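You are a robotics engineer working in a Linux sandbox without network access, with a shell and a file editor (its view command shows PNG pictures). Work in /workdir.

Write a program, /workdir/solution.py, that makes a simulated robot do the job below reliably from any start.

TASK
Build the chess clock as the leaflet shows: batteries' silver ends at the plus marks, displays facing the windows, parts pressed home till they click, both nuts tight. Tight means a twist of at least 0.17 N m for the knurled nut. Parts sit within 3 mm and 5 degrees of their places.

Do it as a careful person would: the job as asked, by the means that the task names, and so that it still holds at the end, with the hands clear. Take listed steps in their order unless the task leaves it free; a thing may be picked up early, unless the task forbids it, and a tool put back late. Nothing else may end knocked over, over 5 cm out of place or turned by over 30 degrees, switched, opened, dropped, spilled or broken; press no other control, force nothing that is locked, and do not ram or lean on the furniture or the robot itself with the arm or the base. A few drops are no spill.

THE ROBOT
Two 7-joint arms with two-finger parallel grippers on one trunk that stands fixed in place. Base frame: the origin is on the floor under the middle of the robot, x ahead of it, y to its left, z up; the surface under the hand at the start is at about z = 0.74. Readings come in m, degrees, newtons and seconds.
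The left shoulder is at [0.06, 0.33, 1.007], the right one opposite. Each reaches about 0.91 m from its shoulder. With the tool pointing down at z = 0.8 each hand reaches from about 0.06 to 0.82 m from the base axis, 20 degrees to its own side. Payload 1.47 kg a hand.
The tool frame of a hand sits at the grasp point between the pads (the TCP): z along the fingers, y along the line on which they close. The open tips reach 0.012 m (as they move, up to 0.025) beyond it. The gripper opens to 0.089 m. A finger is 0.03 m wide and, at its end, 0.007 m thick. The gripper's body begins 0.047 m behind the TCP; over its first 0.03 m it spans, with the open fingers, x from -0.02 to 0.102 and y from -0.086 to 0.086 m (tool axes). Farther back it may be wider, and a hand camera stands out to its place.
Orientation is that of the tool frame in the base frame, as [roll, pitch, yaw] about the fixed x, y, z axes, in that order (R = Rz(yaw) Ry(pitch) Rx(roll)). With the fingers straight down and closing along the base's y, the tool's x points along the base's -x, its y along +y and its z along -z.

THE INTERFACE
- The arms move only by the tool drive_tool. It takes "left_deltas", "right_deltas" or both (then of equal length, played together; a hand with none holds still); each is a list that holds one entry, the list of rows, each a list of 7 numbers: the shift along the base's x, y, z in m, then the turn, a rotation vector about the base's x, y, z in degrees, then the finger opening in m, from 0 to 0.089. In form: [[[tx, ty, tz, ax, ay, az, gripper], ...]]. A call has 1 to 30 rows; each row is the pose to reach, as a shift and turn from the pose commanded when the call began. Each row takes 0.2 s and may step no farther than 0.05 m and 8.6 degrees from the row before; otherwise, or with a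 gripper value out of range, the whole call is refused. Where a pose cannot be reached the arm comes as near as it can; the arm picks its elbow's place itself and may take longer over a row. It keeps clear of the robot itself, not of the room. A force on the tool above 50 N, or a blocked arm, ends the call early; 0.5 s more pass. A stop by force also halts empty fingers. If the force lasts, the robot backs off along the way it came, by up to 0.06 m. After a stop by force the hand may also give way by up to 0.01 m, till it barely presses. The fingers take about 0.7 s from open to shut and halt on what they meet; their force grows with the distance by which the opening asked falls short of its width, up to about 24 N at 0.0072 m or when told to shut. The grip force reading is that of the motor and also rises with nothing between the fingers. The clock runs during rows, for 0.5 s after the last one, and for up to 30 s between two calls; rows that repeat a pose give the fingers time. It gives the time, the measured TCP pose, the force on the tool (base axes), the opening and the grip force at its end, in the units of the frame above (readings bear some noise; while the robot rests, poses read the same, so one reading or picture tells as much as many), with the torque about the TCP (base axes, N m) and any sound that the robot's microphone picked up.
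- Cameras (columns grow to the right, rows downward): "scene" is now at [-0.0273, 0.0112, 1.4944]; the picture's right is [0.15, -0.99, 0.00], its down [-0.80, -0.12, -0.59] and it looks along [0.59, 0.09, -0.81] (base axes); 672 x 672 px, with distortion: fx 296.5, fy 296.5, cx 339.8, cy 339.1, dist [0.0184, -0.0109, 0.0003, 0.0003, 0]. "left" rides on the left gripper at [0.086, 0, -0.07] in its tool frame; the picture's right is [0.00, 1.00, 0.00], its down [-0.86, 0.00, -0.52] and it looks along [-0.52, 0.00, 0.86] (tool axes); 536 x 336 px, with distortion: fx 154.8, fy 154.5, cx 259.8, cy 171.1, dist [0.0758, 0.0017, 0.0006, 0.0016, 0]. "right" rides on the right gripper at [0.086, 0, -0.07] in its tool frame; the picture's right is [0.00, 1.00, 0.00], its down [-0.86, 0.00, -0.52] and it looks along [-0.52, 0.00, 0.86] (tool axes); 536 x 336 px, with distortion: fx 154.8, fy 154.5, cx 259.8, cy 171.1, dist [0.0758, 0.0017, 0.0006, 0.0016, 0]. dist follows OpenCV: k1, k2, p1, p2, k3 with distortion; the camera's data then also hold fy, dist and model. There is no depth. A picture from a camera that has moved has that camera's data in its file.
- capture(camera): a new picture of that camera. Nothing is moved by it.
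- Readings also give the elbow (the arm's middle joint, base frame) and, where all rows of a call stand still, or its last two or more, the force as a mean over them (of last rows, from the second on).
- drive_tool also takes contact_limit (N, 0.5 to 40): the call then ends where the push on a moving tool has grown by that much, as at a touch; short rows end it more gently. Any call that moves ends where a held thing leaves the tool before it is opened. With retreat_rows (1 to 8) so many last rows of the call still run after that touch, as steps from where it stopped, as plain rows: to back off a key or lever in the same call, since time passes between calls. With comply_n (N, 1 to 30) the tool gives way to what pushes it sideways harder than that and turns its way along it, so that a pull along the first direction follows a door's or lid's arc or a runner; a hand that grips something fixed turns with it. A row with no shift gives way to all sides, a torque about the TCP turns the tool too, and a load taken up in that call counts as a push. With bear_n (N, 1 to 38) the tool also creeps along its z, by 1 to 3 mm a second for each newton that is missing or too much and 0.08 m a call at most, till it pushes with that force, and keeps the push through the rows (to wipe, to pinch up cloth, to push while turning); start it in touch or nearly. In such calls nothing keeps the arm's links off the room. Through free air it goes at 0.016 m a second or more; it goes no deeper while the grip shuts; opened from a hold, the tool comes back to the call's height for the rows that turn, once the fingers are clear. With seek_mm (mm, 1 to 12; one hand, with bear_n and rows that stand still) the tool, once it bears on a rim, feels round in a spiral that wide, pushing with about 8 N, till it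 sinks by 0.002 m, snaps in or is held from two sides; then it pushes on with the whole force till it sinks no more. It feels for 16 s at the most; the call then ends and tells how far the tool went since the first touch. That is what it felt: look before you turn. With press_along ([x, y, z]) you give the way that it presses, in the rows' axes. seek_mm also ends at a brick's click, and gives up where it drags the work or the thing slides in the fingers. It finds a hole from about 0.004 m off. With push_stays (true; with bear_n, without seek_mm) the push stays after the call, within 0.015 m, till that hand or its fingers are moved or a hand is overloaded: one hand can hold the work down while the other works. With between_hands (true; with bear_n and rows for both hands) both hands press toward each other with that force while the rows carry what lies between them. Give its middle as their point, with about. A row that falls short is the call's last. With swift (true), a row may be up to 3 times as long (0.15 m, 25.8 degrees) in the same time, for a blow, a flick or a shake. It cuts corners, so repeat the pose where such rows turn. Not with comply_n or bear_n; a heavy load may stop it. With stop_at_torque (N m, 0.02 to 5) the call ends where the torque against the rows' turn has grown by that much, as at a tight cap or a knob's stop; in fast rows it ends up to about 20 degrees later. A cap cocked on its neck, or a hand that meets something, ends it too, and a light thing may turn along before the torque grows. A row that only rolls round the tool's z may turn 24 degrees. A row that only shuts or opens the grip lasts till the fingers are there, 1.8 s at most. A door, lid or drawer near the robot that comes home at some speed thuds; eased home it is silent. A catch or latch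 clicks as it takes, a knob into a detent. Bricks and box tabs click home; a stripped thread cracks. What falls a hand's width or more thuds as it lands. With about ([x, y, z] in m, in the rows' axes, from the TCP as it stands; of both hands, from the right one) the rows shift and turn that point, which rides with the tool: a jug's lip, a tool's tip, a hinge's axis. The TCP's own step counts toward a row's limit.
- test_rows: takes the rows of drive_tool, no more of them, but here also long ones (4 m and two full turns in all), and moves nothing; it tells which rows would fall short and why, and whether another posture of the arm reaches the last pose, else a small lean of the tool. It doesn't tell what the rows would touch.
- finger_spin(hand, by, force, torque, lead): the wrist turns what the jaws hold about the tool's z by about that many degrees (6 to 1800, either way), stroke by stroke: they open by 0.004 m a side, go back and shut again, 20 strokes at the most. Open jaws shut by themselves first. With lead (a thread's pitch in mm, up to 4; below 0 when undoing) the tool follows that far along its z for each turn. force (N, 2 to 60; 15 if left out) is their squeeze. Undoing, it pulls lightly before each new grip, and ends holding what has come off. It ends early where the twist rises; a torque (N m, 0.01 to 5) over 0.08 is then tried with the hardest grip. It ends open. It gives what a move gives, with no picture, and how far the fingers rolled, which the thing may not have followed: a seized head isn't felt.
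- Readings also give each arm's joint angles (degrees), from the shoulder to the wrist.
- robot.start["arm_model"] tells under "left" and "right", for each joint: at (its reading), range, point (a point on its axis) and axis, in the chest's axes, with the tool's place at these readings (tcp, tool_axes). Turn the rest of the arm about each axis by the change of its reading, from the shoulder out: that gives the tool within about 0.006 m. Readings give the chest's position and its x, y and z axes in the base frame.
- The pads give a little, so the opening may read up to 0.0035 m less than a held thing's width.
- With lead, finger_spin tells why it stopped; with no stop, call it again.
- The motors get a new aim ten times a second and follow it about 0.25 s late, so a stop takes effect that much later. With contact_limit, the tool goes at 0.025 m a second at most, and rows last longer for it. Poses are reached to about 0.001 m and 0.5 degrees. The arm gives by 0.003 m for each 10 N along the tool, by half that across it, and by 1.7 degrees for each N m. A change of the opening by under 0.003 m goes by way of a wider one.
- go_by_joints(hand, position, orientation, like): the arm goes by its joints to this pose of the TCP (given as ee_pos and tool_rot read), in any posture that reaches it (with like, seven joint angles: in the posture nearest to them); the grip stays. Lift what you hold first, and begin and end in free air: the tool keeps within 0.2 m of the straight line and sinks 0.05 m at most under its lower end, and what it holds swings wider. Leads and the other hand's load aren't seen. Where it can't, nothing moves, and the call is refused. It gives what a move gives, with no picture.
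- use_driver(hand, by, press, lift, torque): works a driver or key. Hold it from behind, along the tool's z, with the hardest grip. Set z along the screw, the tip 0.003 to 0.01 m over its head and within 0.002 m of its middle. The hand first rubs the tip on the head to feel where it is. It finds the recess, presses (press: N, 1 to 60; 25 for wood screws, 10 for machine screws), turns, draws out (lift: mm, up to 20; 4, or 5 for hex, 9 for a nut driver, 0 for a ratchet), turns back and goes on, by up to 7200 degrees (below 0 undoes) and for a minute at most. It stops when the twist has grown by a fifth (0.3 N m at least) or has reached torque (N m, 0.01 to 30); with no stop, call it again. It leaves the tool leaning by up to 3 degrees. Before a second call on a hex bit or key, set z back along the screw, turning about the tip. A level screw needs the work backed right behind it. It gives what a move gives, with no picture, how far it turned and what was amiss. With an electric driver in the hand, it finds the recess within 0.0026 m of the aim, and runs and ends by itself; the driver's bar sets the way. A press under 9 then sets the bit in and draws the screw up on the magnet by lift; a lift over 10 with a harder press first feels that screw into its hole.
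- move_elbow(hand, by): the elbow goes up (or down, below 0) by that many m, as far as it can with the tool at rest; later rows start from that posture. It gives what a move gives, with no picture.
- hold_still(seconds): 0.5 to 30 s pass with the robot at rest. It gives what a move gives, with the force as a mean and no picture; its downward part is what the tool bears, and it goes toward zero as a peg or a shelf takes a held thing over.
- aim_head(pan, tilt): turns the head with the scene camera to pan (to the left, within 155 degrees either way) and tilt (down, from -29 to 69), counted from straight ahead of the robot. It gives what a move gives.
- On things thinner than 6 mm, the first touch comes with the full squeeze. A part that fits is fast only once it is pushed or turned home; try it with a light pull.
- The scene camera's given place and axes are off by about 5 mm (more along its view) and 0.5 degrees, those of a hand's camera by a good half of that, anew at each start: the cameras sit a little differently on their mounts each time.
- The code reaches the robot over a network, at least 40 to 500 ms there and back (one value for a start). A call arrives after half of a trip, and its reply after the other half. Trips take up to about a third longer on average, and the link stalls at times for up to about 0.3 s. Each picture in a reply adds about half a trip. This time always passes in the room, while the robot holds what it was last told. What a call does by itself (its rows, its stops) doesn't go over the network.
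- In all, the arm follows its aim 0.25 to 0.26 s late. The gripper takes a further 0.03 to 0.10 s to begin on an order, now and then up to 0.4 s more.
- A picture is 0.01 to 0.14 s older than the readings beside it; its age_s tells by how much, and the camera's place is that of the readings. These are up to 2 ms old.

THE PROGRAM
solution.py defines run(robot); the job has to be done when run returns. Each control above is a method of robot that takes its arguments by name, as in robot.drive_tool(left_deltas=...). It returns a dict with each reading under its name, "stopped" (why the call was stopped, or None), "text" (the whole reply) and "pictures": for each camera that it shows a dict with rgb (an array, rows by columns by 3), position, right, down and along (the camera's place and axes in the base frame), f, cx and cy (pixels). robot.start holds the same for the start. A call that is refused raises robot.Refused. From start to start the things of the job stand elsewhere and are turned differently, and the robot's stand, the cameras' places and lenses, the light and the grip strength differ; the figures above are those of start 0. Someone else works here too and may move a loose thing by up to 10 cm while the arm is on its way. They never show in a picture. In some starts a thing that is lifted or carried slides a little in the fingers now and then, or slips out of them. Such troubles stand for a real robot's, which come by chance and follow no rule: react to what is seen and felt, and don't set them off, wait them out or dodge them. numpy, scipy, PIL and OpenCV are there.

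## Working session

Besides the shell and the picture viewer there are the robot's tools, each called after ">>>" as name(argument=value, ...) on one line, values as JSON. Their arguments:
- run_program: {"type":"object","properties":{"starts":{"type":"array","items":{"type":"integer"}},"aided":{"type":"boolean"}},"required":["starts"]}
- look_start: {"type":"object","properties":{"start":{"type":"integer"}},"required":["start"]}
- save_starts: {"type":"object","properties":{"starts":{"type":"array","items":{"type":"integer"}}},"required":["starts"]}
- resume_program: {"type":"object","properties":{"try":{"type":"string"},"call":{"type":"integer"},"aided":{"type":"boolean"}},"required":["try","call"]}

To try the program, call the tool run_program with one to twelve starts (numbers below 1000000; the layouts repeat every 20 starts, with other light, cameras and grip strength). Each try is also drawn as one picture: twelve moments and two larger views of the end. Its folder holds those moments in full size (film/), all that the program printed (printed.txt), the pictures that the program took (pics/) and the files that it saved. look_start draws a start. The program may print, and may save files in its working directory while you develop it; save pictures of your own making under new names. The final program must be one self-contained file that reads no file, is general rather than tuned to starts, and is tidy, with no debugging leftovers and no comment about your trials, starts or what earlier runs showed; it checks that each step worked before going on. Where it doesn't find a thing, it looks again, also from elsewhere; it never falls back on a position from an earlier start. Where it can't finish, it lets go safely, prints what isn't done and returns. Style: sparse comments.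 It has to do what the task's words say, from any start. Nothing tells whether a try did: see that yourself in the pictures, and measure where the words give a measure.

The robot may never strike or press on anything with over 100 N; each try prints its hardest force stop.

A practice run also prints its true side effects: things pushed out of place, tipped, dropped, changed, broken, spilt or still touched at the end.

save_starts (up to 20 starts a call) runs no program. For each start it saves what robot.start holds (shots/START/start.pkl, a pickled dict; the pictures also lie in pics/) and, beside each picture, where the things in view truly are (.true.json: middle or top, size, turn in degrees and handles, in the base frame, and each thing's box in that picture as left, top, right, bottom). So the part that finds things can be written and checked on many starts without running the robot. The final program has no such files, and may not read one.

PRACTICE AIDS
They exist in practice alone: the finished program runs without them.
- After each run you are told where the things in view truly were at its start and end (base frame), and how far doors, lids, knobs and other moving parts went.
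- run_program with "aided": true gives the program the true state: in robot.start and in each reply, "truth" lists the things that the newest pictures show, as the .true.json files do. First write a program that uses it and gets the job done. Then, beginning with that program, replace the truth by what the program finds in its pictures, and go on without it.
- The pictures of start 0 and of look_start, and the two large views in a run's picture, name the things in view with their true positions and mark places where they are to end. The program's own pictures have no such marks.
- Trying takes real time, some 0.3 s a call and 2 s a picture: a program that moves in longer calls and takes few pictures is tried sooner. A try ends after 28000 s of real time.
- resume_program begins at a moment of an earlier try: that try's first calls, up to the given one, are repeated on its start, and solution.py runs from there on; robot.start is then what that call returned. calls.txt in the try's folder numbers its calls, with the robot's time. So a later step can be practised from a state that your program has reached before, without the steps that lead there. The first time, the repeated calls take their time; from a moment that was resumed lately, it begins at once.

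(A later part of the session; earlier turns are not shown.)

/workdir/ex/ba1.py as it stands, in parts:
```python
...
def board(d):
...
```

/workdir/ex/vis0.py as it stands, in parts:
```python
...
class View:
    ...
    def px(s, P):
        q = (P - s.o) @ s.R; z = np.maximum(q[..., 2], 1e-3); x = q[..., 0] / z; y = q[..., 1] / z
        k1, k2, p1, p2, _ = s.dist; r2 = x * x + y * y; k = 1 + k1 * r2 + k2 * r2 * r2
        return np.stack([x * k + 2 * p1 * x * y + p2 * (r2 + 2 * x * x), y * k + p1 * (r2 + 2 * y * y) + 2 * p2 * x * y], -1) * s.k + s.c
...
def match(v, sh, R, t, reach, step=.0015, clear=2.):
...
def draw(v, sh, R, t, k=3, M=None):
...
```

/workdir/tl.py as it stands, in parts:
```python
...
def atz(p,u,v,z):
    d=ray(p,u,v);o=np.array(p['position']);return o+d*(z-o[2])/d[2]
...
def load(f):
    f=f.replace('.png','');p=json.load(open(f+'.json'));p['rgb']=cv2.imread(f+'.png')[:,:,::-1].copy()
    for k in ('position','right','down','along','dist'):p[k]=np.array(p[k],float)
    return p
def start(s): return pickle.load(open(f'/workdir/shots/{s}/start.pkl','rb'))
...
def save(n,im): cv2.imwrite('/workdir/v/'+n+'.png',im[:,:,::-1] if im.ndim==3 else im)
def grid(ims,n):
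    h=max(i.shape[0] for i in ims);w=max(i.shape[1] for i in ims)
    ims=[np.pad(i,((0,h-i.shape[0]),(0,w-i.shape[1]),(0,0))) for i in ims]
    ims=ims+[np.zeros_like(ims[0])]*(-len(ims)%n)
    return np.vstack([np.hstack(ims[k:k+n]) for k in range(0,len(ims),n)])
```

```bash
cd /workdir
cat > src/a_geometry.py <<'E'
"""Builds the chess clock kit: finds each part with the cameras, fits it and checks the fit."""
from dataclasses import dataclass
from functools import lru_cache
from itertools import product

import cv2
import numpy as np
from scipy.spatial.transform import Rotation

MM = 1e-3
UP = np.array([0.0, 0.0, 1.0])


class Trouble(Exception):
    """A step did not work out."""


# ---------------------------------------------------------------- poses (4 x 4 matrices)

def pose(at=(0, 0, 0), yaw=0.0, pitch=0.0, roll=0.0):
    T = np.eye(4)
    T[:3, :3] = Rotation.from_euler('xyz', [roll, pitch, yaw], degrees=True).as_matrix()
    T[:3, 3] = at
    return T


def shift(x=0.0, y=0.0, z=0.0):
    T = np.eye(4)
    T[:3, 3] = x, y, z
    return T


def twist(v):
    T = shift(*v[:3])
    T[:3, :3] = Rotation.from_rotvec(v[3:]).as_matrix()
    return T


def turned(T, rotvec, about=None):
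    about = T[:3, 3] if about is None else about
    return twist([*about, *rotvec]) @ shift(*-about) @ T


def carry(T, points):
    return np.asarray(points) @ T[:3, :3].T + T[:3, 3]


def rotvec_of(T):
    return Rotation.from_matrix(T[:3, :3]).as_rotvec()


def yaw_of(T):
    return np.degrees(np.arctan2(T[1, 0] - T[0, 1], T[0, 0] + T[1, 1]))


def tilt_of(T):
    return np.degrees(np.arccos(np.clip(T[2, 2], -1, 1)))


def wrap(angle, period=360.0):
    return (angle + period / 2) % period - period / 2


def norm(v):
    return np.linalg.norm(v, axis=-1)


def unit(v):
    return v / (norm(v)[..., None] + 1e-12)


inv = np.linalg.inv
DOWN = pose(pitch=180)


# ---------------------------------------------------------------- solid models

COLOURS = dict(table=(150, 150, 150), green=(42, 92, 64), black=(42, 41, 42), white=(220, 220, 212),
               steel=(140, 135, 122), blue=(40, 60, 140), wood=(205, 165, 108), rack=(150, 105, 62),
               brass=(135, 96, 24), red=(215, 48, 40), yellow=(225, 190, 45), lcd=(112, 113, 90),
               hole=(10, 10, 10), groove=(12, 32, 20))
MATERIALS = list(COLOURS)
RGB = np.array(list(COLOURS.values()), float)


def box(material, x, y, low, high, size_x, size_y):
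    return material, -1, (x, y, (low + high) / 2), (size_x, size_y, high - low)


def disc(material, x, y, low, high, diameter):
    return material, 2, (x, y, (low + high) / 2), (diameter, diameter, high - low)


def rod(material, begin, end, z, diameter):
    return material, 0, ((begin + end) / 2, 0, z), (end - begin, diameter, diameter)


class Shape:
    """A union of boxes and cylinders, given in mm."""

    def __init__(self, *solids):
        self.material = [MATERIALS.index(s[0]) for s in solids]
        self.axis = [s[1] for s in solids]
        self.centre = np.array([s[2] for s in solids]) * MM
        self.half = np.array([s[3] for s in solids]) * MM / 2
        self.low = (self.centre - self.half).min(0)
        self.high = (self.centre + self.half).max(0)
        self.middle = (self.low + self.high) / 2
        self.radius = norm(self.high - self.low) / 2
        self.corners = np.array(list(product(*zip(self.low, self.high))))
        self.step = float(np.clip(self.radius / 30, 0.6 * MM, 2 * MM))
        edges = [e for i in range(len(solids)) for e in self._edges(i)]
        self.points, self.tangents = (np.concatenate(e) for e in zip(*edges))

    def _line(self, i, axis, through):
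        n = int(2 * self.half[i, axis] / self.step)
        u = np.tile(np.roll([0.0, *through], axis), (n, 1))
        u[:, axis] = np.linspace(-1, 1, n + 2)[1:-1]
        return self.centre[i] + self.half[i] * u, np.tile(np.eye(3)[axis], (n, 1))

    def _edges(self, i):
        axis = self.axis[i]
        if axis < 0:
            return [self._line(i, a, through) for a in range(3) for through in product((-1, 1), repeat=2)]
        n = max(12, int(2 * np.pi * self.half[i, 1] / self.step))
        t = np.arange(n) * 2 * np.pi / n
        along = np.roll(np.stack([0 * t, -np.sin(t), np.cos(t)], 1), axis, 1)
        rims = [np.roll(np.stack([0 * t + end, np.cos(t), np.sin(t)], 1), axis, 1) for end in (-1, 1)]
        return [(self.centre[i] + self.half[i] * rim, along) for rim in rims]

    def outline(self, eye):
        """Points and directions of all edges, with the flanks of cylinders as seen from eye."""
        edges = [(self.points, self.tangents)]
        for i, axis in enumerate(self.axis):
            a, b = np.roll(eye - self.centre[i], -axis)[1:]
            if axis >= 0 and np.hypot(a, b) > self.half[i, 1]:
                for side in (-1, 1):
                    t = np.arctan2(b, a) + side * np.arccos(self.half[i, 1] / np.hypot(a, b))
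                    edges.append(self._line(i, axis, (np.cos(t), np.sin(t))))
        return [np.concatenate(e) for e in zip(*edges)]

    def cast(self, eye, rays):
        """For each ray, how far along it the shape is met, and the material there."""
        def slab(low, high, d):
            a, b = (low - eye)[:, None] / d, (high - eye)[:, None] / d
            return np.minimum(a, b).max(0), np.maximum(a, b).min(0)

        depth, material = np.full(len(rays), np.inf), np.zeros(len(rays), int)
        d = np.where(np.abs(rays) < 1e-12, 1e-12, rays).T
        enter, leave = slab(self.low, self.high, d)
        near = np.nonzero((enter <= leave) & (leave > 0))[0]
        d = d[:, near]
        for m, axis, centre, half in zip(self.material if len(near) else (), self.axis, self.centre, self.half):
            enter, leave = slab(centre - half, centre + half, d)
            if axis >= 0:
                across, offset = np.delete(d, axis, 0), np.delete(eye - centre, axis)
                a, b = (across ** 2).sum(0), offset @ across
                root = np.sqrt(np.maximum(b * b - a * (offset @ offset - half[1] ** 2), 0))
                enter, leave = np.maximum(enter, (-b - root) / a), np.minimum(leave, (-b + root) / a)
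            hit = (enter < leave) & (enter > 0) & (enter < depth[near])
            depth[near[hit]], material[near[hit]] = enter[hit], m
        return depth, material

    def distance(self, points):
        """The least distance from the points to the solids' bounding boxes; below 0 inside."""
        points = points[((points > self.low - 0.02) & (points < self.high + 0.02)).all(1)]
        q = np.abs(points[:, None] - self.centre) - self.half
        return (norm(np.maximum(q, 0)) + np.minimum(q.max(2), 0)).min(initial=0.02)


def cast(bodies, eye, rays):
    """Like Shape.cast for a list of (shape, pose); also gives the index of the body met."""
    depth, material, body = np.full(len(rays), np.inf), np.zeros(len(rays), int), np.full(len(rays), -1)
    for i, (shape, T) in enumerate(bodies):
        d, m = shape.cast(carry(inv(T), eye), rays @ T[:3, :3])
        nearer = d < depth
        depth[nearer], material[nearer], body[nearer] = d[nearer], m[nearer], i
    return depth, material, body


E
cat > ex/dims.py <<'E'
import sys;sys.path[:0]=['/workdir','/workdir/ex']
from tl import *
from vis0 import *
np.set_printoptions(precision=4,suppress=True,linewidth=250)
_,X=pickle.load(open('ex/ba1_a.pkl','rb'))
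def B(m,x,y,z0,z1,a,b):return(-1,(x,y,(z0+z1)/2),(a,b,z1-z0),m)
def C(m,x,y,z0,z1,a):return(2,(x,y,(z0+z1)/2),(a,a,z1-z0),m)
def Rd(m,a,b,z,d):return(0,((a+b)/2,0,z),(b-a,d,d),m)
pm=(-1,1)
M=dict(
timer=((8,9),(.428,.004,133),dict(p0=8.5,cx=11,cy=10,ct=13),lambda g:[B('blue',0,0,g.p0,g.p0+1.6,24,16),B('black',0,0,10,g.ct,g.cx,g.cy)]+[B('black',0,s*6.3,6,g.p0,20,2.5) for s in pm]),
battery=((11,12,13),(.439,.159,164),dict(b=12,c=24,d=14),lambda g:[Rd('blue',-25,g.b,7,g.d),Rd('steel',g.b,g.c,7,g.d)]),
stand=(range(14,20),(.3525,.2335,-95),dict(l=150,w=36,h=9,s=42.5,t=41,dl=52,dw=7,ll=46,l0=14,l1=38),lambda g:[B('rack',0,0,0,g.h,g.l,g.w)]+[B('black',s*g.s,0,g.h,g.t,g.dl,g.dw) for s in pm]+[B('lcd',s*g.s,-g.dw/2,g.l0,g.l1,g.ll,.2) for s in pm]),
rack=(range(20,25),(.576,.32,-72),dict(l=195,w=130,h=14,y=0,a=50,b=50,s=51.5,t=54,L=163,S=70,th=4),lambda g:[B('rack',0,g.y,0,g.h,g.l,g.w),B('wood',0,0,4,g.t,g.L,g.th),B('wood',0,g.a,4,g.t,g.L,g.th)]+[B('wood',s*g.s,-g.b,4,g.t,g.S,g.th) for s in pm]),
top=(range(33,37),(.566,-.152,-173),dict(l=194,w=100,h=4,hl=34,hw=12,d=8.5,e=7,ex=87,ey=40,sy=30,sx=52),lambda g:[B('wood',0,0,0,g.h,g.l,g.w),B('wood',0,0,4,19,g.hl,g.hw)]+[C('hole',x,y,g.h,g.h+.01,d) for s in pm for x,y,d in((s*g.sx,0,g.d),(0,s*g.sy,g.d),(s*g.ex,g.ey,g.e))]),
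nut=(range(37,40),(.39,-.276,0),dict(d=24.5,c=4,t=13,e=6),lambda g:[C('brass',0,0,0,g.c,15),C('brass',0,0,g.c,g.t,g.d),C('hole',0,0,g.t,g.t+.01,g.e)]),
buzzer=(range(40,43),(.372,-.416,-46),dict(d=15,c=6,t=16,e=2.6),lambda g:[B('black',0,0,0,g.c,8,8),C('black',0,0,g.c,g.t,g.d),C('white',0,0,g.t,g.t+.01,g.e)]),
red=(range(43,46),(.378,-.321,0),dict(d=17,t=16,e=15,c=14),lambda g:[C('red',0,0,0,g.c,g.d),C('red',0,0,g.c,g.t,g.e)]),
black=(range(43,46),(.449,-.344,0),dict(d=30,t=16,e=27,c=14),lambda g:[C('black',0,0,0,g.c,g.d),C('black',0,0,g.c,g.t,g.e)]))
ims=[]
for name,(idx,p0,d0,f) in M.items():
  for k,key in enumerate('ab'):
    fs=sorted(glob.glob(f'keep/005{key}/*.png'))[3:]
    V=[View(load(fs[i]),X[2*k+(i>24)][4:10]) for i in idx]
    for v in V:v.vmax=200
    d=dict(d0);x=np.array([p0[0],p0[1],np.radians(p0[2])]);mk=lambda d:Shape(f(type('o',(),d)))
    ps=lambda x:(Rot.from_euler('z',x[2]).as_matrix(),np.r_[x[:2],.7405])
    for reach in (6,6,6,4,4,3,2,2,2):
        sh=mk(d);Ms=[match(v,sh,*ps(x),reach,.0007,1.5) for v in V]
        def res(x,sh):
            R,t=ps(x);return np.concatenate([((v.px((sh.c[m['I']]+sh.h[m['I']]*m['U'])@R.T+t)-m['uv'])*m['n']).sum(1) for v,m in zip(V,Ms)])
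        r=res(x,sh);w=np.concatenate([m['w'] for m in Ms])/(1+(r/(reach/3))**2)
        J=np.stack([(res(x+e*1e-6,sh)-r)/1e-6 for e in np.eye(3)]+[(res(x,mk({**d,a:d[a]+.01}))-r)/.01 for a in d],1)
        dx=-np.linalg.solve(J.T@(J*w[:,None])+np.eye(J.shape[1])*1,J.T@(w*r));x+=dx[:3]
        for a,e in zip(d,dx[3:]):d[a]+=e
    print(name,x*[1,1,57.3],{a:round(float(b),1) for a,b in d.items()},len(r),round(np.median(abs(r)),2))
  v=V[1];R,t=ps(x);uv=v.px(np.vstack([sh.c+sh.h*s for s in([1,1,1],[-1,-1,-1],[1,-1,1],[-1,1,-1])])@R.T+t);lo=np.maximum(uv.min(0)-6,0);hi=np.minimum(uv.max(0)+6,[535,335]);k=max(1,int(400/max(hi-lo)))
  ims.append(draw(v,sh,R,t,k)[int(lo[1]*k):int(hi[1]*k),int(lo[0]*k):int(hi[0]*k)][::-1,::-1])
save('a',grid(ims,5))
E
python3 ex/dims.py
```

```text
timer [  0.429    0.0006 141.2121] {'p0': 8.2, 'cx': 10.2, 'cy': 11.4, 'ct': 13.2} 48 0.75
timer [  0.4297   0.002  149.7588] {'p0': 10.2, 'cx': 12.2, 'cy': 11.2, 'ct': 13.9} 70 1.06
battery [  0.4393   0.1591 164.0459] {'b': 9.0, 'c': 22.8, 'd': 13.1} 625 0.3
battery [  0.4388   0.1592 164.2651] {'b': 8.9, 'c': 22.8, 'd': 13.1} 600 0.33
stand [  0.3526   0.2331 -94.7979] {'l': 160.9, 'w': 37.3, 'h': 4.4, 's': 43.1, 't': 37.0, 'dl': 51.6, 'dw': 6.5, 'll': 48.0, 'l0': 9.1, 'l1': 33.5} 5501 0.26
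stand [  0.3522   0.2334 -94.8172] {'l': 160.8, 'w': 37.5, 'h': 4.4, 's': 43.0, 't': 37.0, 'dl': 51.5, 'dw': 6.4, 'll': 48.1, 'l0': 9.4, 'l1': 33.8} 5502 0.23
rack [  0.5761   0.3203 -71.5829] {'l': 190.1, 'w': 125.1, 'h': 12.0, 'y': -0.5, 'a': 49.9, 'b': 49.8, 's': 51.9, 't': 50.0, 'L': 161.8, 'S': 68.7, 'th': 3.8} 6088 0.25
rack [  0.5756   0.3203 -71.5256] {'l': 190.9, 'w': 125.7, 'h': 11.1, 'y': -0.5, 'a': 50.1, 'b': 49.9, 's': 52.0, 't': 49.9, 'L': 162.8, 'S': 68.7, 'th': 3.8} 5223 0.31
top [   0.567    -0.1519 -172.4862] {'l': 194.3, 'w': 100.1, 'h': 1.0, 'hl': 34.0, 'hw': 12.0, 'd': 9.0, 'e': 7.2, 'ex': 87.2, 'ey': 40.1, 'sy': 30.1, 'sx': 52.1} 4042 0.08
top [   0.5655   -0.1526 -172.6138] {'l': 193.9, 'w': 99.8, 'h': 1.2, 'hl': 34.0, 'hw': 12.0, 'd': 9.2, 'e': 7.4, 'ex': 87.0, 'ey': 40.0, 'sy': 30.0, 'sx': 52.0} 4067 0.08
nut [ 0.3911 -0.2758  0.6744] {'d': 24.0, 'c': 0.9, 't': 8.9, 'e': 6.5} 575 0.2
nut [ 0.3898 -0.2766  0.7102] {'d': 24.0, 'c': 1.1, 't': 9.1, 'e': 6.6} 577 0.21
buzzer [  0.3731  -0.4159 -49.8921] {'d': 14.6, 'c': 1.9, 't': 12.6, 'e': 2.7} 370 0.14
buzzer [  0.3717  -0.4167 -41.2935] {'d': 14.7, 'c': 1.8, 't': 12.6, 'e': 2.7} 369 0.13
red [ 0.3789 -0.3214 -1.2701] {'d': 17.0, 't': 11.8, 'e': 13.5, 'c': 8.7} 322 0.34
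red [ 0.3774 -0.3217 -1.6783] {'d': 17.1, 't': 11.6, 'e': 13.8, 'c': 8.8} 322 0.26
black [ 0.4494 -0.3439  1.3576] {'d': 29.8, 't': 10.8, 'e': 27.9, 'c': 9.6} 387 0.32
black [ 0.4479 -0.3444 -2.8536] {'d': 30.0, 't': 9.8, 'e': 29.4, 'c': 8.6} 389 0.25
```

View /workdir/v/a.png

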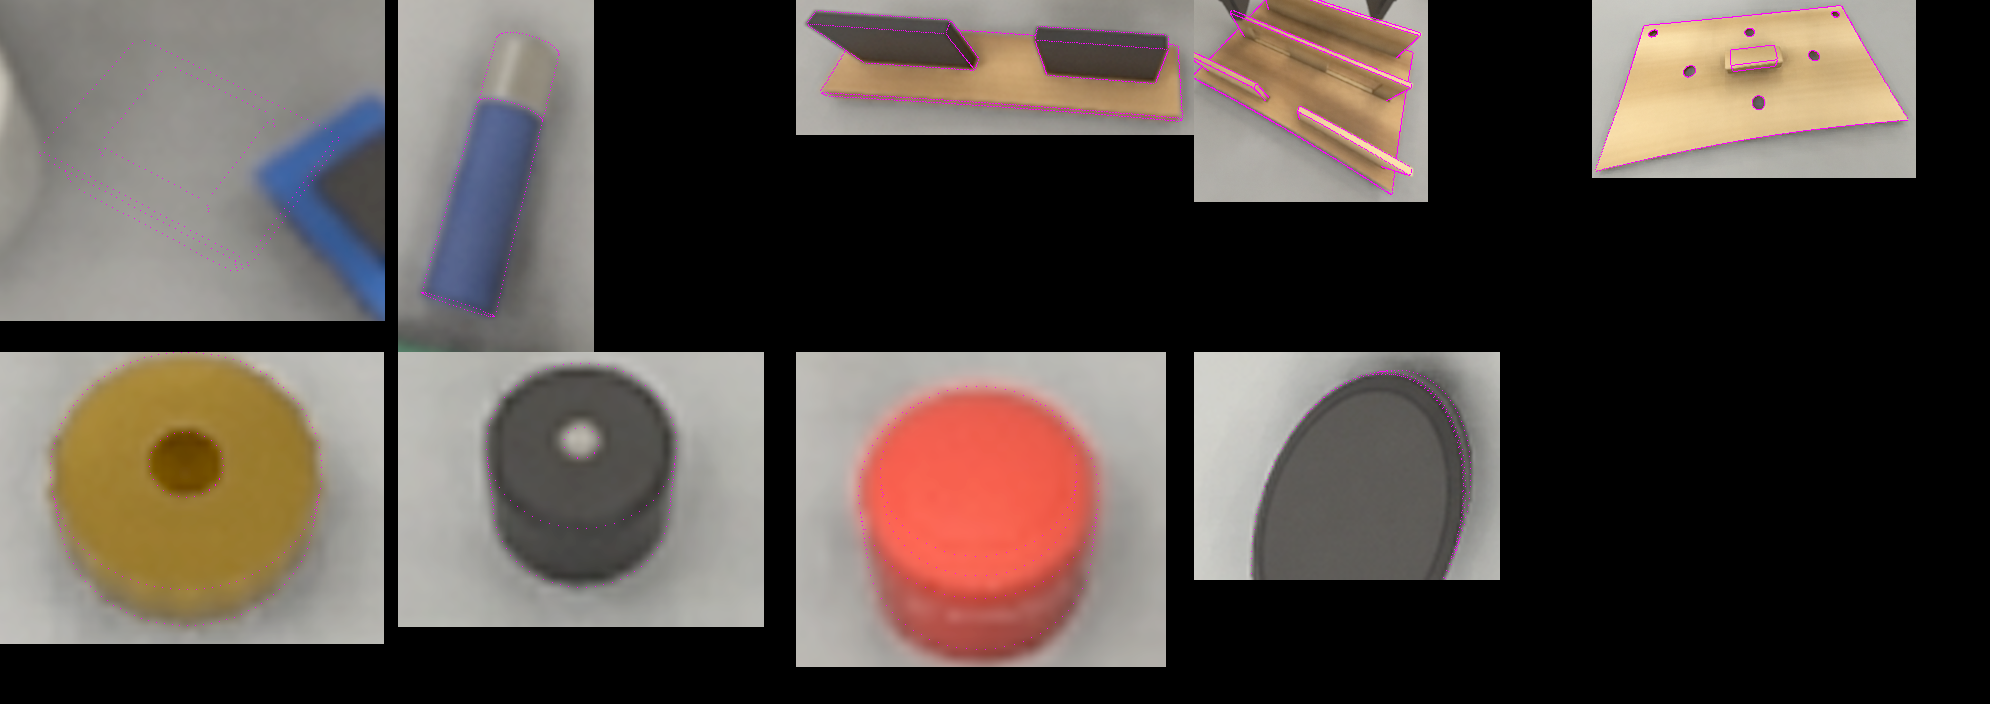

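```bash
cd /workdir; python3 - <<'E'
from tl import *
for k in 'ab':
  fs=sorted(glob.glob(f'keep/005{k}/*.png'))[3:]
  for i in (0,2,7,8,9):
    p=load(fs[i]);im=p['rgb'].astype(int);m=((im[...,2]>im[...,0]+75)).astype(np.uint8)
    n,l,st,c=cv2.connectedComponentsWithStats(m)
    print(k,i,[np.round(atz(p,*c[j],.75)[:2],3).tolist() for j in range(1,n) if st[j,4]>40 and abs(atz(p,*c[j],.75)[1])<.1])
E
sed -i 's/\.7405/.7365/; s/(.428,.004,133)/(.449,-.002,129)/' ex/dims.py; python3 ex/dims.py
```

```text
a 0 []
a 2 []
a 7 []
a 8 [[0.447, -0.007]]
a 9 [[0.452, -0.008]]
b 0 [[0.464, -0.005]]
b 2 [[0.453, -0.005]]
b 7 [[0.456, 0.004]]
b 8 [[0.45, -0.003]]
b 9 [[0.451, -0.003]]
timer [  0.449   -0.0019 128.811 ] {'p0': 8.1, 'cx': 11.8, 'cy': 9.5, 'ct': 13.3} 346 0.13
timer [  0.4486  -0.0019 128.7123] {'p0': 7.9, 'cx': 11.7, 'cy': 9.2, 'ct': 13.4} 336 0.2
battery [  0.4393   0.1589 164.0948] {'b': 9.9, 'c': 24.1, 'd': 13.5} 649 0.15
battery [  0.4387   0.159  164.29  ] {'b': 9.7, 'c': 24.1, 'd': 13.5} 629 0.12
stand [  0.3526   0.2332 -94.7944] {'l': 160.2, 'w': 35.8, 'h': 9.0, 's': 43.1, 't': 40.9, 'dl': 51.6, 'dw': 6.6, 'll': 48.0, 'l0': 13.4, 'l1': 37.7} 5328 0.2
stand [  0.3522   0.2334 -94.797 ] {'l': 159.8, 'w': 35.8, 'h': 9.0, 's': 43.0, 't': 40.8, 'dl': 51.5, 'dw': 6.5, 'll': 48.1, 'l0': 13.6, 'l1': 38.1} 5332 0.18
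rack [  0.5761   0.3203 -71.5828] {'l': 190.1, 'w': 125.0, 'h': 16.0, 'y': -0.5, 'a': 49.9, 'b': 49.8, 's': 51.9, 't': 53.9, 'L': 161.8, 'S': 68.7, 'th': 3.8} 6037 0.25
rack [  0.5756   0.3203 -71.5293] {'l': 190.8, 'w': 125.4, 'h': 15.2, 'y': -0.5, 'a': 50.1, 'b': 49.9, 's': 51.9, 't': 53.9, 'L': 162.8, 'S': 68.7, 'th': 3.8} 5130 0.31
top [   0.567    -0.1519 -172.4863] {'l': 194.3, 'w': 100.1, 'h': 5.0, 'hl': 34.0, 'hw': 12.0, 'd': 9.0, 'e': 7.2, 'ex': 87.2, 'ey': 40.1, 'sy': 30.1, 'sx': 52.1} 4042 0.08
top [   0.5655   -0.1526 -172.6139] {'l': 193.9, 'w': 99.8, 'h': 5.2, 'hl': 34.0, 'hw': 12.0, 'd': 9.2, 'e': 7.4, 'ex': 87.0, 'ey': 40.0, 'sy': 30.0, 'sx': 52.0} 4067 0.08
nut [ 0.3911 -0.2758  0.7252] {'d': 24.0, 'c': 4.9, 't': 12.9, 'e': 6.5} 575 0.2
nut [ 0.3898 -0.2766  0.753 ] {'d': 24.0, 'c': 5.1, 't': 13.1, 'e': 6.6} 577 0.2
buzzer [  0.3731  -0.4159 -50.3437] {'d': 14.6, 'c': 5.9, 't': 16.6, 'e': 2.6} 375 0.14
buzzer [  0.3717  -0.4167 -47.4866] {'d': 14.7, 'c': 5.9, 't': 16.6, 'e': 2.7} 369 0.12
red [ 0.3788 -0.3214  0.0425] {'d': 16.5, 't': 14.3, 'e': 15.2, 'c': 13.2} 369 0.18
red [ 0.3774 -0.3217  0.2372] {'d': 16.6, 't': 13.9, 'e': 15.8, 'c': 13.3} 396 0.1
black [ 0.4497 -0.3439  2.8959] {'d': 29.5, 't': 14.5, 'e': 27.5, 'c': 13.7} 428 0.22
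black [ 0.4481 -0.3444 -0.9005] {'d': 29.6, 't': 14.2, 'e': 28.6, 'c': 13.5} 438 0.14
```

```bash
cd /workdir
cat > src/b_models.py <<'E'
# ---------------------------------------------------------------- the kit
# Each origin is the middle of the underside. The board's x points from the windows to the studs.

SIDES = (1, -1)
STEMS = ((30, 0), (-30, 0), (0, 52), (0, -52))


def board_solids():
    yield box('green', 0, 0, 0, 10, 90, 184)
    yield box('black', 0, 24, 10, 18, 16, 16)
    yield box('hole', 0, 24, 18, 18.01, 8.6, 8.6)
    yield box('black', 0, -14, 10, 18, 18, 24)
    for x, y in STEMS:
        yield box('black', x, y, 10, 52, 10, 10)
        yield disc('white', x, y, 52, 74, 6.4)
    for s in SIDES:
        yield box('black', -30, 44 * s, 10, 18, 8, 38)
        yield box('hole', -30, 44 * s, 18, 18.01, 2.2, 32.6)
        yield box('hole', 6.3 * s, -14, 18, 18.01, 1.9, 19.2)
        yield box('black', 27.5, 42 * s, 10, 12, 8, 52)
        yield disc('steel', 40, 87 * s, 60, 73.5, 6)
        for e in SIDES:
            yield box('green', 38 * e, 85 * s, 10, 60, 14, 14)
            yield box('groove', 39 * e, 80.49 * s, 10, 60.01, 4.7, 5)
            yield box('groove', 33.24 * e, 86 * s, 10, 60.01, 4.5, 4.7)
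            yield box('steel', 27.5, 42 * s + 26.8 * e, 23.9, 24, 11, 2)
            yield box('white', 13, 42 * s + 22 * e, 10, 10.2, 2.3, 8.5)
            for x in (19.3, 35.7):
                yield box('groove', x, 42 * s + 17 * e, 10, 18, 1.2, 5.5)


def button_shape(colour, diameter):
    return Shape(disc(colour, 0, 0, 0, 14, diameter), disc(colour, 0, 0, 14, 16, diameter - 3.5))


BOARD = Shape(*board_solids())
BUZZER = Shape(box('black', 0, 0, 0, 6, 8, 8), disc('black', 0, 0, 6, 16.2, 15), disc('white', 0, 0, 16.2, 16.4, 2.6))
TIMER = Shape(box('blue', 0, 0, 8, 10, 24, 16), box('black', 0, 0, 10, 13.2, 12, 9.5),
              *(box('black', 0, 6.3 * s, 5.6, 8, 20, 2.4) for s in SIDES),
              *(box('brass', 0, 6.3 * s, 0, 5.6, 18.6, 1) for s in SIDES))
BATTERY = Shape(rod('blue', -25.2, 9.9, 7, 14), rod('steel', 9.9, 24.1, 7, 14), rod('steel', 24.1, 25.2, 7, 5))
DISPLAY = Shape(box('black', 0, 0, 6, 38, 52, 7), box('lcd', 0, -3.5, 10.5, 35, 48, 0.2),
                box('brass', 0, 0, 0, 6, 32, 1.6))
LONG_PANEL = Shape(box('wood', 0, 0, 0, 50, 163, 4))
SHORT_PANEL = Shape(box('wood', 0, 0, 0, 50, 69.6, 4))
WINDOW_PANEL = Shape(box('wood', 0, 0, 0, 13, 163, 4), box('wood', 0, 0, 37, 50, 163, 4),
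                     box('wood', 0, 0, 13, 37, 42, 4), *(box('wood', 74.25 * s, 0, 13, 37, 14.5, 4) for s in SIDES))
TOP_PANEL = Shape(box('wood', 0, 0, 0, 5, 194, 100), box('wood', 0, 0, 5, 19, 34, 12),
                  *(disc('hole', y, x, 5, 5.01, 9.1) for x, y in STEMS),
                  *(disc('hole', 87 * s, 40, 5, 5.01, 7.3) for s in SIDES))
NUT = Shape(disc('brass', 0, 0, 0, 5, 15), disc('brass', 0, 0, 5, 13, 24.4), disc('hole', 0, 0, 13, 13.01, 6.5))
RACK = Shape(box('rack', 0, -0.5, 0, 16, 190, 125))
STAND = Shape(box('rack', 0, 0, 0, 9, 160, 36))


def tip_reach(opening):
    """How far the finger tips stand beyond the TCP."""
    return np.sqrt(0.055 ** 2 - (opening / 2 - 0.009) ** 2) - 0.030


@lru_cache(maxsize=None)
def _gripper(width):
    tip = tip_reach(width * MM) / MM
    solids = [box('white', 7, 0, -160, -47, 66, 106), box('black', 78, 0, -112, -74, 80, 36),
              box('black', -42, 0, -120, -80, 40, 50)]
    for s in SIDES:
        solids += [box('black', 0, s * (width / 2 + 3.6), tip - 43, tip, 30.6, 7.2),
                   box('black', 0, s * (width / 2 + 10.4), tip - 43, tip - 7, 18, 6.4),
                   box('black', 0, s * (width / 2 + 10), tip - 76, tip - 43, 30, 16),
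                   box('black', 0, s * (width / 2 + 25), tip - 76, tip - 52, 18, 20),
                   box('black', 0, s * (width / 2.6 + 43), tip - 100, tip - 62, 18, 22)]
    return Shape(*solids)


def gripper(opening):
    return _gripper(round(opening / MM))


CAMERA_CASE = Shape(box('black', 94, 0, -104, -58, 46, 36))


E
cat > src/c_vision.py <<'E'
# ---------------------------------------------------------------- pictures

GREY, BLACK, GREEN, BLUE, RED, WARM, WHITE, HIDDEN = range(8)
HUE = np.array([dict(green=GREEN, groove=GREEN, black=BLACK, hole=BLACK, white=WHITE, blue=BLUE, red=RED, wood=WARM,
                     rack=WARM, brass=WARM, yellow=WARM).get(m, GREY) for m in MATERIALS])


class View:
    """A picture. mount is the camera's running correction, robot the robot's bodies in sight."""

    def __init__(self, picture, mount, robot):
        self.image = picture['rgb'].astype(np.float32)
        self.lens = np.array([[picture['f'], 0, picture['cx']],
                              [0, picture.get('fy', picture['f']), picture['cy']], [0, 0, 1]])
        self.distortion = np.array(picture.get('dist', np.zeros(5)), float)
        self.given = shift(*picture['position'])
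        axes = np.stack([picture['right'], picture['down'], picture['along']], 1)
        self.given[:3, :3] = Rotation.from_matrix(axes).as_matrix()
        self.mount, self.robot = mount, robot
        self.grey = commonest_grey(self.image[:len(self.image) * 2 // 3:3, ::3].reshape(-1, 3), np.full(3, 150.0))

    @property
    def camera(self):
        return self.given @ twist(self.mount)

    @property
    def eye(self):
        return self.camera[:3, 3]

    def pixels(self, points):
        q = carry(inv(self.camera), points)
        x, y = (q[..., i] / np.maximum(q[..., 2], 1e-3) for i in (0, 1))
        k1, k2, p1, p2, _ = self.distortion
        r2 = np.minimum(x * x + y * y, 4)
        k = 1 + k1 * r2 + k2 * r2 * r2
        bent = np.stack([x * k + 2 * p1 * x * y + p2 * (r2 + 2 * x * x),
                         y * k + p1 * (r2 + 2 * y * y) + 2 * p2 * x * y], -1)
        return np.clip(bent * self.lens.diagonal()[:2] + self.lens[:2, 2], -1e4, 1e4)

    def inside(self, uv, margin=2):
        return ((uv > margin) & (uv < np.array(self.image.shape[1::-1]) - 1 - margin)).all(-1)

    def colours(self, uv):
        grid = uv.astype(np.float32).reshape(len(uv), -1, 2)
        rgb = cv2.remap(self.image, grid, None, cv2.INTER_CUBIC, borderMode=cv2.BORDER_REPLICATE)
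        return rgb.reshape(*uv.shape[:-1], 3)

    def sees(self, points, bodies=()):
        free = cast([*bodies, *self.robot], self.eye, points - self.eye)[0] > 0.997
        return free & self.inside(self.pixels(points))


def commonest_grey(rgb, guess):
    ratio = rgb / guess
    rgb = rgb[(ratio.min(1) > 0.72 * ratio.max(1)) & (ratio.min(1) > 0.5)]
    if len(rgb) < 50:
        return guess
    grey = np.median(rgb, 0)
    for _ in range(3):
        apart = norm(rgb - grey)
        grey = rgb[apart <= np.median(apart)].mean(0)
    return grey


def hues(rgb):
    """Names colours that are given relative to the table's."""
    r, g, b = np.moveaxis(rgb, -1, 0)
    tests = [(g - r > 0.2 * g + 0.02) & (g > b), (b - r > 0.25 * b + 0.06) & (b > g), r - g > 0.4 * r + 0.08,
             r - b > 0.22 * r + 0.09, rgb.max(-1) < 0.56, rgb.min(-1) > 1.2]
    return np.select(tests, [GREEN, BLUE, RED, WARM, BLACK, WHITE], GREY)


class Plan:
    """A square of a level plane as one view shows it, with known bodies blanked out."""

    def __init__(self, view, centre, radius, cell, known=()):
        self.view, self.cell = view, cell
        ticks = np.arange(-int(radius / cell), int(radius / cell) + 1) * cell
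        self.grid = centre + np.stack(np.meshgrid(ticks, ticks, [0.0], indexing='ij'), -1)[:, :, 0]
        uv = view.pixels(self.grid)
        depth = cast([*known, *view.robot], view.eye, self.grid.reshape(-1, 3) - view.eye)[0]
        shown = view.inside(uv) & np.isinf(depth).reshape(uv.shape[:2])
        rgb = view.colours(uv)
        middle = shown & (norm(self.grid - centre) < 0.25)
        self.rgb = rgb / commonest_grey(rgb[middle], view.grey)
        self.hue = np.where(shown, hues(self.rgb), HIDDEN)

    def match(self, bodies, key):
        """How well the bodies suit the picture when shifted; gives the best score and shift."""
        eye, origin, size = self.view.eye, self.grid[0, 0], len(self.grid)
        rays = np.concatenate([carry(T, s.corners) for s, T in bodies]) - eye
        if rays[:, 2].max() > -0.01:
            return -1.0, np.zeros(3)
        cells = (eye + rays * (origin[2] - eye[2]) / rays[:, 2:] - origin)[:, :2] / self.cell
        low, high = np.floor(cells.min(0)).astype(int) - 4, np.ceil(cells.max(0)).astype(int) + 5
        if (high - low).max() > size:
            return -1.0, np.zeros(3)
        cells = np.stack(np.mgrid[low[0]:high[0], low[1]:high[1], :1], -1)[:, :, 0]
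        depth, material, _ = cast(bodies, eye, origin + cells.reshape(-1, 3) * self.cell - eye)
        solid = np.isfinite(depth).reshape(cells.shape[:2])
        hue = HUE[material].reshape(solid.shape)
        rim = cv2.dilate(solid.astype(np.uint8), np.ones((7, 7), np.uint8)).astype(bool) & (hue == GREY)
        unseen = (self.hue == HIDDEN).astype(np.float32)
        total = 0.35 * cv2.matchTemplate(unseen, (hue != GREY).astype(np.float32), cv2.TM_CCORR)
        for h in set(np.unique(hue)) - {GREY}:
            template = (hue == h).astype(np.float32) - (rim & (h == key))
            total += cv2.matchTemplate((self.hue == h).astype(np.float32), template, cv2.TM_CCORR)
        best = np.unravel_index(total.argmax(), total.shape)
        return total[best] / max((hue != GREY).sum(), 1), np.append(best - low, 0) * self.cell

    def blobs(self, key):
        """The middle, area and mean colour of each patch of that hue."""
        count, label = cv2.connectedComponents((self.hue == key).astype(np.uint8))
        masks = (label == i for i in np.nonzero(np.bincount(label.ravel(), minlength=count) >= 4)[0] if i)
        return [(self.grid[m].mean(0), m.sum() * self.cell ** 2, np.median(self.rgb[m], 0)) for m in masks]


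# ---------------------------------------------------------------- fitting models to edges

def find_edges(view, bodies, others, reach):
    """Pairs the bodies' visible outline with picture edges up to reach pixels away."""
    eye, scene = view.eye, [*bodies, *others, *view.robot]
    outlines = [(*s.outline(carry(inv(T), eye)), T) for s, T in bodies]
    points = np.concatenate([carry(T, p) for p, _, T in outlines])
    tangents = np.concatenate([t @ T[:3, :3].T for _, t, T in outlines])
    keep = view.inside(view.pixels(points), reach + 2)
    keep[keep] = cast(scene, eye, points[keep] - eye)[0] > 0.997
    points, tangents = points[keep], tangents[keep]

    uv = view.pixels(points)
    slope = np.stack([view.pixels(points + e * 1e-5) - uv for e in np.eye(3)], 2) / 1e-5
    along = np.einsum('nij,nj->ni', slope, tangents)
    normal = unit(along[:, ::-1] * (-1, 1))
    gradient = np.einsum('ni,nij->nj', normal, slope)
    pixel = gradient / (norm(gradient)[:, None] ** 2 + 1e-9)
    flanks = np.concatenate([points + k * pixel - eye for k in (-1.5, -0.15, 0.15, 1.5)])
    _, material, body = (a.reshape(4, -1) for a in cast(scene, eye, flanks))
    contrast = RGB[material[2]] - RGB[material[1]]
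    keep = ((material[0] == material[1]) & (material[2] == material[3]) & (norm(contrast) > 1)
            & (norm(along) > 0.3 * norm(gradient)))
    if not keep.any():
        return np.zeros((0, 3)), np.zeros((0, 3)), np.zeros(0), np.zeros(0)

    steps = np.arange(-reach - 1, reach + 1.1, 0.5)
    profile = view.colours(uv[keep, None] + steps[:, None] * normal[keep, None]) * (150 / view.grey)
    rise = np.einsum('nsc,nc->ns', profile[:, 2:] - profile[:, :-2], unit(contrast[keep]))
    before, here, after = rise[:, :-2], rise[:, 1:-1], rise[:, 2:]
    peaks = np.where((here >= before) & (here >= after), here, 0)
    best = np.arange(len(rise)), (peaks * (1 - 0.3 * np.abs(steps[2:-2]) / reach)).argmax(1)
    bend = np.minimum(before[best] - 2 * here[best] + after[best], -1e-6)
    offset = steps[2:-2][best[1]] + np.clip(0.25 * (before[best] - after[best]) / bend, -0.25, 0.25)
    return points[keep], gradient[keep], offset, np.clip((peaks[best] - 3) / 12, 0, 1)


@dataclass
class Fit:
    pose: np.ndarray
    support: float      # the share of the outline that lies on an edge
    count: int
    spread: np.ndarray  # the remaining uncertainty, like slack


def fit(members, start, shots, slack, reaches=(4, 3, 2, 2), mounts=()):
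    """Moves a rigid group of (shape, place in the group) until its outline lies on the pictures' edges.

    A shot is (view, frame, other bodies); the pose is relative to the frame. slack is the expected
    error along and about the frame's axes, in m and degrees. Camera mounts listed are corrected too.
    """
    T, moved = start, np.zeros(6)
    middle = np.mean([carry(place, s.middle) for s, place in members], 0)
    scale = np.array([*slack[:3], *np.radians(slack[3:]), *[0.004, 0.004, 0.004, 0.007, 0.007, 0.007] * len(mounts)])
    for reach in reaches:
        rows, offsets, weights = [], [], []
        for view, frame, others in shots:
            bodies = [(s, frame @ T @ place) for s, place in members]
            points, gradient, offset, weight = find_edges(view, bodies, others, reach)
            lever = np.cross(points - carry(frame @ T, middle), gradient)
            row = [gradient @ frame[:3, :3], lever @ frame[:3, :3]]
            for mount in mounts:
                axes = -view.camera[:3, :3] * (mount is view.mount)
                row += [gradient @ axes, np.cross(points - view.eye, gradient) @ axes]
            rows.append(np.hstack(row) * scale)
            offsets.append(offset)
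            weights.append(weight)
        J, offset, weight = np.concatenate(rows), np.concatenate(offsets), np.concatenate(weights)
        trust = 0.5 * weight / (1 + (offset / max(0.5, reach - 2)) ** 2)
        state = np.concatenate([moved, *mounts]) / np.maximum(scale, 1e-9)
        covariance = inv(J.T @ (J * trust[:, None]) + np.eye(len(scale)))
        change = covariance @ (J.T @ (trust * offset) - state) * scale
        moved += change[:6]
        T = shift(*change[:3]) @ turned(T, change[3:6], carry(T, middle))
        for i, mount in enumerate(mounts, 1):
            mount += change[6 * i:6 * i + 6]
    spread = np.sqrt(covariance.diagonal()[:6]) * slack
    return Fit(T, ((np.abs(offset) < 0.8) & (weight > 0.15)).sum() / max(len(offset), 1), len(offset), spread)


E
cat > src/d_world.py <<'E'
# ---------------------------------------------------------------- what is on the table

@dataclass(frozen=True)
class Kind:
    shape: Shape
    hue: int
    symmetry: int = 360     # the turn after which it looks the same; 0 if round
    width: float = 0        # mm between the pads
    pinch: float = 0        # mm from its underside up to where it is held
    bite: float = 0         # mm that the finger tips reach beyond that
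    depth: float = 0        # mm from first touching its place to being home
    offsets: tuple = (0,)   # mm along it where it may be held


KINDS = {
    'board': Kind(BOARD, GREEN),
    'rack': Kind(RACK, WARM),
    'stand': Kind(STAND, WARM),
    'buzzer': Kind(BUZZER, BLACK, 0, 15, 11.5, 4, 6),
    'timer': Kind(TIMER, BLUE, 180, 16, 9, 2.6, 5.6),
    'battery': Kind(BATTERY, BLUE, 360, 14, 7, 2.6, 12),
    'display': Kind(DISPLAY, BLACK, 360, 7, 30, 9, 6),
    'window panel': Kind(WINDOW_PANEL, WARM, 180, 4, 46.5, 3.8, 50, (24, -24)),
    'long panel': Kind(LONG_PANEL, WARM, 180, 4, 42, 8, 50, (25, -25, 40, -40)),
    'short panel': Kind(SHORT_PANEL, WARM, 180, 4, 42, 8, 50),
    'top panel': Kind(TOP_PANEL, WARM, 360, 12, 13, 5.5, 14),
    'nut': Kind(NUT, WARM, 0, 25, 9, 4.5, 8.5),
    'yellow button': Kind(button_shape('yellow', 17), WARM, 0, 17, 9, 4.5, 7),
    'red button': Kind(button_shape('red', 17), RED, 0, 17, 9, 4.5, 7),
    'black button': Kind(button_shape('black', 30), BLACK, 0, 30, 9, 4.5, 7),
    'white button': Kind(button_shape('white', 30), WHITE, 0, 30, 9, 4.5, 7),
}
HOLDS = {
    'rack': [('window panel', 0, 0, 4), ('long panel', 0, 50, 4), ('short panel', 52, -50, 4),
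             ('short panel', -52, -50, 4)],
    'stand': [('display', 43, 0, 3), ('display', -43, 0, 3)],
}
LOOSE = ['top panel', 'battery', 'battery', 'timer', 'black button', 'buzzer', 'white button', 'red button',
         'nut', 'nut', 'yellow button']
ON_TABLE = np.array([0.01, 0.01, 0, 0, 0, 10])


class Thing:
    """place is relative to what carries it, if anything does, and None while it is not found."""

    def __init__(self, name, carrier=None, place=None):
        self.name, self.kind, self.shape = name, KINDS[name], KINDS[name].shape
        self.carrier, self.place = carrier, place

    @property
    def pose(self):
        if self.carrier is None or self.place is None:
            return self.place
        return None if self.carrier.pose is None else self.carrier.pose @ self.place

    @property
    def middle(self):
        return carry(self.pose, self.shape.middle)

    def put(self, carrier, place):
        self.carrier, self.place = carrier, place


class Table:
    def __init__(self):
        self.z = 0.74
        self.board = Thing('board')
        self.things = [self.board]
        for name, parts in HOLDS.items():
            holder = Thing(name)
            self.things += [holder] + [Thing(n, holder, shift(*np.array(at) * MM)) for n, *at in parts]
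        self.things += [Thing(name) for name in LOOSE]
        self.clutter = np.zeros((0, 3))
        self.surface = np.zeros((0, 4))

    def bodies(self, *without):
        return [(t.shape, t.pose) for t in self.things
                if t.pose is not None and t not in without and t.carrier not in without]

    def members(self, thing):
        return [(thing.shape, np.eye(4))] + [(t.shape, t.place) for t in self.things if t.carrier is thing]

    def locate(self, view, thing, near, radius, rests=None):
        """The best score and pose for the thing within about radius of near."""
        size, members = thing.shape.radius, self.members(thing)
        centre = np.array([*near[:2], self.z + 0.008])
        cell = max(size / 28, norm(centre - view.eye) / view.lens[0, 0] * 0.55, radius / 120)
        plan = Plan(view, centre, radius + 1.7 * size + 8 * cell + 0.01, cell, self.bodies(thing))

        def trial(T):
            score, move = plan.match([(s, T @ place) for s, place in members], thing.kind.hue)
            return score, shift(*move) @ T

        trials = []
        for rest in rests or [np.eye(4)]:
            period = thing.kind.symmetry if tilt_of(rest) % 180 < 1 else 360
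            trials += [trial(pose([*near[:2], self.z], yaw) @ rest) for yaw in range(0, period or 1, 12)]
        score, T = max(trials, key=lambda t: t[0])
        fine = (0, -3, 3, -6, 6) if len(trials) > 1 else (0,)
        return max((trial(turned(T, np.radians(d) * UP, carry(T, thing.shape.middle))) for d in fine),
                   key=lambda t: t[0])

    def search(self, view, centre, radius, wanted=None, rests=None):
        """Looks in one view for the things that are not found yet."""
        centre = np.array([*centre[:2], self.z + 0.008])
        missing = [t for t in wanted or self.things if t.place is None]
        for group in ([t for t in missing if t.shape.radius > 0.05], [t for t in missing if t.shape.radius <= 0.05]):
            plan = Plan(view, centre, radius, 0.002, self.bodies()) if group else None
            options = []
            for kind in {t.kind for t in group}:
                thing = next(t for t in group if t.kind is kind)
                size = np.sort(kind.shape.high - kind.shape.low)
                for spot, area, rgb in plan.blobs(kind.hue):
                    if 0.25 < area / (size[1] * size[2]) < 7 and self.may_hold(spot) and tint_suits(thing, rgb):
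                        options.append((*self.locate(view, thing, spot, kind.shape.radius, rests), kind))
            taken = []
            for score, T, kind in sorted(options, key=lambda o: -o[0]):
                thing = next((t for t in group if t.kind is kind and t.place is None), None)
                spot = carry(T, kind.shape.middle)
                if thing and score > 0.5 and all(norm(spot - s) > 0.55 * (r + kind.shape.radius) for s, r in taken):
                    print('found', thing.name, round(score, 2), spot.round(3), round(yaw_of(T)), round(tilt_of(T)))  #dbg
                    thing.put(None, T)
                    taken.append((spot, kind.shape.radius))

    def may_hold(self, spot):
        return norm(self.surface[:, :2] - spot[:2]).min(initial=1) < 0.02

    def chart(self, view):
        """Maps the table top around the board, and takes what stands at its far side for a wall."""
        plan = Plan(view, np.array([0.55, 0, self.z]), 0.8, 0.004)
        green = [b for b in plan.blobs(GREEN) if 0.2 < b[0][0] < 0.9 and abs(b[0][1]) < 0.5]
        if not green:
            raise Trouble('the board is not in sight')
        plan = Plan(view, max(green, key=lambda b: b[1])[0], 0.8, 0.004)
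        r, _, b = np.moveaxis(plan.rgb, -1, 0)
        bare = (plan.hue == GREY) & (np.abs(r - b) < 0.09) & (r > 0.68)
        bare = cv2.morphologyEx(bare.astype(np.uint8), cv2.MORPH_OPEN, np.ones((3, 3), np.uint8))
        outline = max(cv2.findContours(bare, cv2.RETR_EXTERNAL, cv2.CHAIN_APPROX_NONE)[0], key=cv2.contourArea)
        top = cv2.drawContours(np.zeros_like(bare), [outline], -1, 1, -1)
        top = cv2.morphologyEx(top, cv2.MORPH_CLOSE, np.ones((1, 31), np.uint8))
        inland = cv2.distanceTransform(top, cv2.DIST_L2, 3) * plan.cell
        self.surface = np.dstack([plan.grid, inland])[::2, ::2][top[::2, ::2] > 0]
        self.top = top  #dbg
        self.plan = plan  #dbg


def tint_suits(thing, rgb):
    """Tells yellow plastic from brass."""
    yellowness = rgb[1] / rgb[0] - 0.25 * rgb[2] / rgb[0]
    return {'yellow button': yellowness > 0.72, 'nut': yellowness < 0.76}.get(thing.name, True)


E
cat > ex/t_scene.py <<'E'
import sys,time;sys.path[:0]=['/workdir']
import tl,json,io,contextlib
exec(''.join(open(f'/workdir/src/{n}.py').read() for n in('a_geometry','b_models','c_vision','d_world')))
ims=[]
for s in range(20):
    d=tl.start(s);rob=[(gripper(.089),pose(d[h+'_ee_pos'])@DOWN) for h in('left','right')]
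    v=View(d['pictures']['scene'],np.zeros(6),rob);T=Table();t0=time.time();T.chart(v)
    o=io.StringIO()
    with contextlib.redirect_stdout(o):T.search(v,[.55,0],.75)
    sc={l[6:].split(' 0.')[0].split(' 1.')[0]:l.split('[')[0].split()[-1] for l in o.getvalue().splitlines()}
    tr=json.load(open(f'shots/{s}/pics/000_scene.true.json'))['things'];bad=[]
    for t in T.things:
        if t.pose is None:bad.append('MISS '+t.name);continue
        c=[x for x in tr if t.name.split()[-1] in x['name'] and ('panel' not in t.name or t.name==x['name'])]
        if c and 'yellow' not in t.name:
            e=min(norm(t.middle-x['centre']) for x in c)
            if e>.028:bad.append(f'OFF {t.name} {e:.3f}')
    print(s,round(time.time()-t0,1),T.board.pose[:2,3].round(3),round(yaw_of(T.board.pose)),bad,{k:x for k,x in sc.items() if float(x)<.72})
    im=np.clip(T.plan.rgb*150,0,255).astype(np.uint8);im[T.top==0]//=3
    for t in T.things:
        if t.pose is not None:
            c=(t.middle-T.plan.grid[0,0])/.004;cv2.circle(im,(int(c[1]),int(c[0])),5,(255,0,255))
    ims.append(im[100:310][::-1,::-1])
tl.save('a',tl.grid(ims,4))
E
python3 ex/t_scene.py
```

```text
0 7.9 [0.494 0.093] 0 ['MISS timer'] {'white button': '0.7', 'red button': '0.66', 'battery': '0.57'}
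1 8.3 [ 0.483 -0.096] 0 ['OFF window panel 0.035', 'OFF long panel 0.133', 'OFF short panel 0.062', 'OFF short panel 0.072'] {'rack': '0.66', 'battery': '0.67', 'white button': '0.66', 'red button': '0.65', 'timer': '0.52'}
2 6.5 [0.633 0.04 ] 0 ['MISS rack', 'MISS window panel', 'MISS long panel', 'MISS short panel', 'MISS short panel', 'MISS timer'] {'white button': '0.67', 'battery': '0.66', 'red button': '0.64'}
3 5.2 [0.543 0.055] 0 ['MISS rack', 'MISS window panel', 'MISS long panel', 'MISS short panel', 'MISS short panel', 'MISS timer'] {'board': '0.67', 'battery': '0.62', 'red button': '0.56'}
4 5.6 [0.525 0.103] 0 ['OFF long panel 0.113', 'OFF short panel 0.089', 'OFF short panel 0.087', 'OFF battery 0.141', 'MISS timer'] {'battery': '0.58', 'white button': '0.63'}
5 4.4 [ 0.653 -0.103] 0 ['MISS rack', 'MISS window panel', 'MISS long panel', 'MISS short panel', 'MISS short panel', 'OFF battery 0.275', 'MISS timer'] {'board': '0.69', 'battery': '0.58', 'white button': '0.66', 'red button': '0.62'}
6 4.6 [0.635 0.051] 0 ['MISS rack', 'MISS window panel', 'MISS long panel', 'MISS short panel', 'MISS short panel', 'OFF top panel 0.552', 'OFF battery 0.696', 'MISS timer'] {'board': '0.66', 'battery': '0.65', 'white button': '0.66', 'red button': '0.66'}Traceback (most recent call last):
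  File "/workdir/ex/t_scene.py", line 18, in <module>
    print(s,round(time.time()-t0,1),T.board.pose[:2,3].round(3),round(yaw_of(T.board.pose)),bad,{k:x for k,x in sc.items() if float(x)<.72})
                                    ~~~~~~~~~~~~^^^^^^
TypeError: 'NoneType' object is not subscriptable
```

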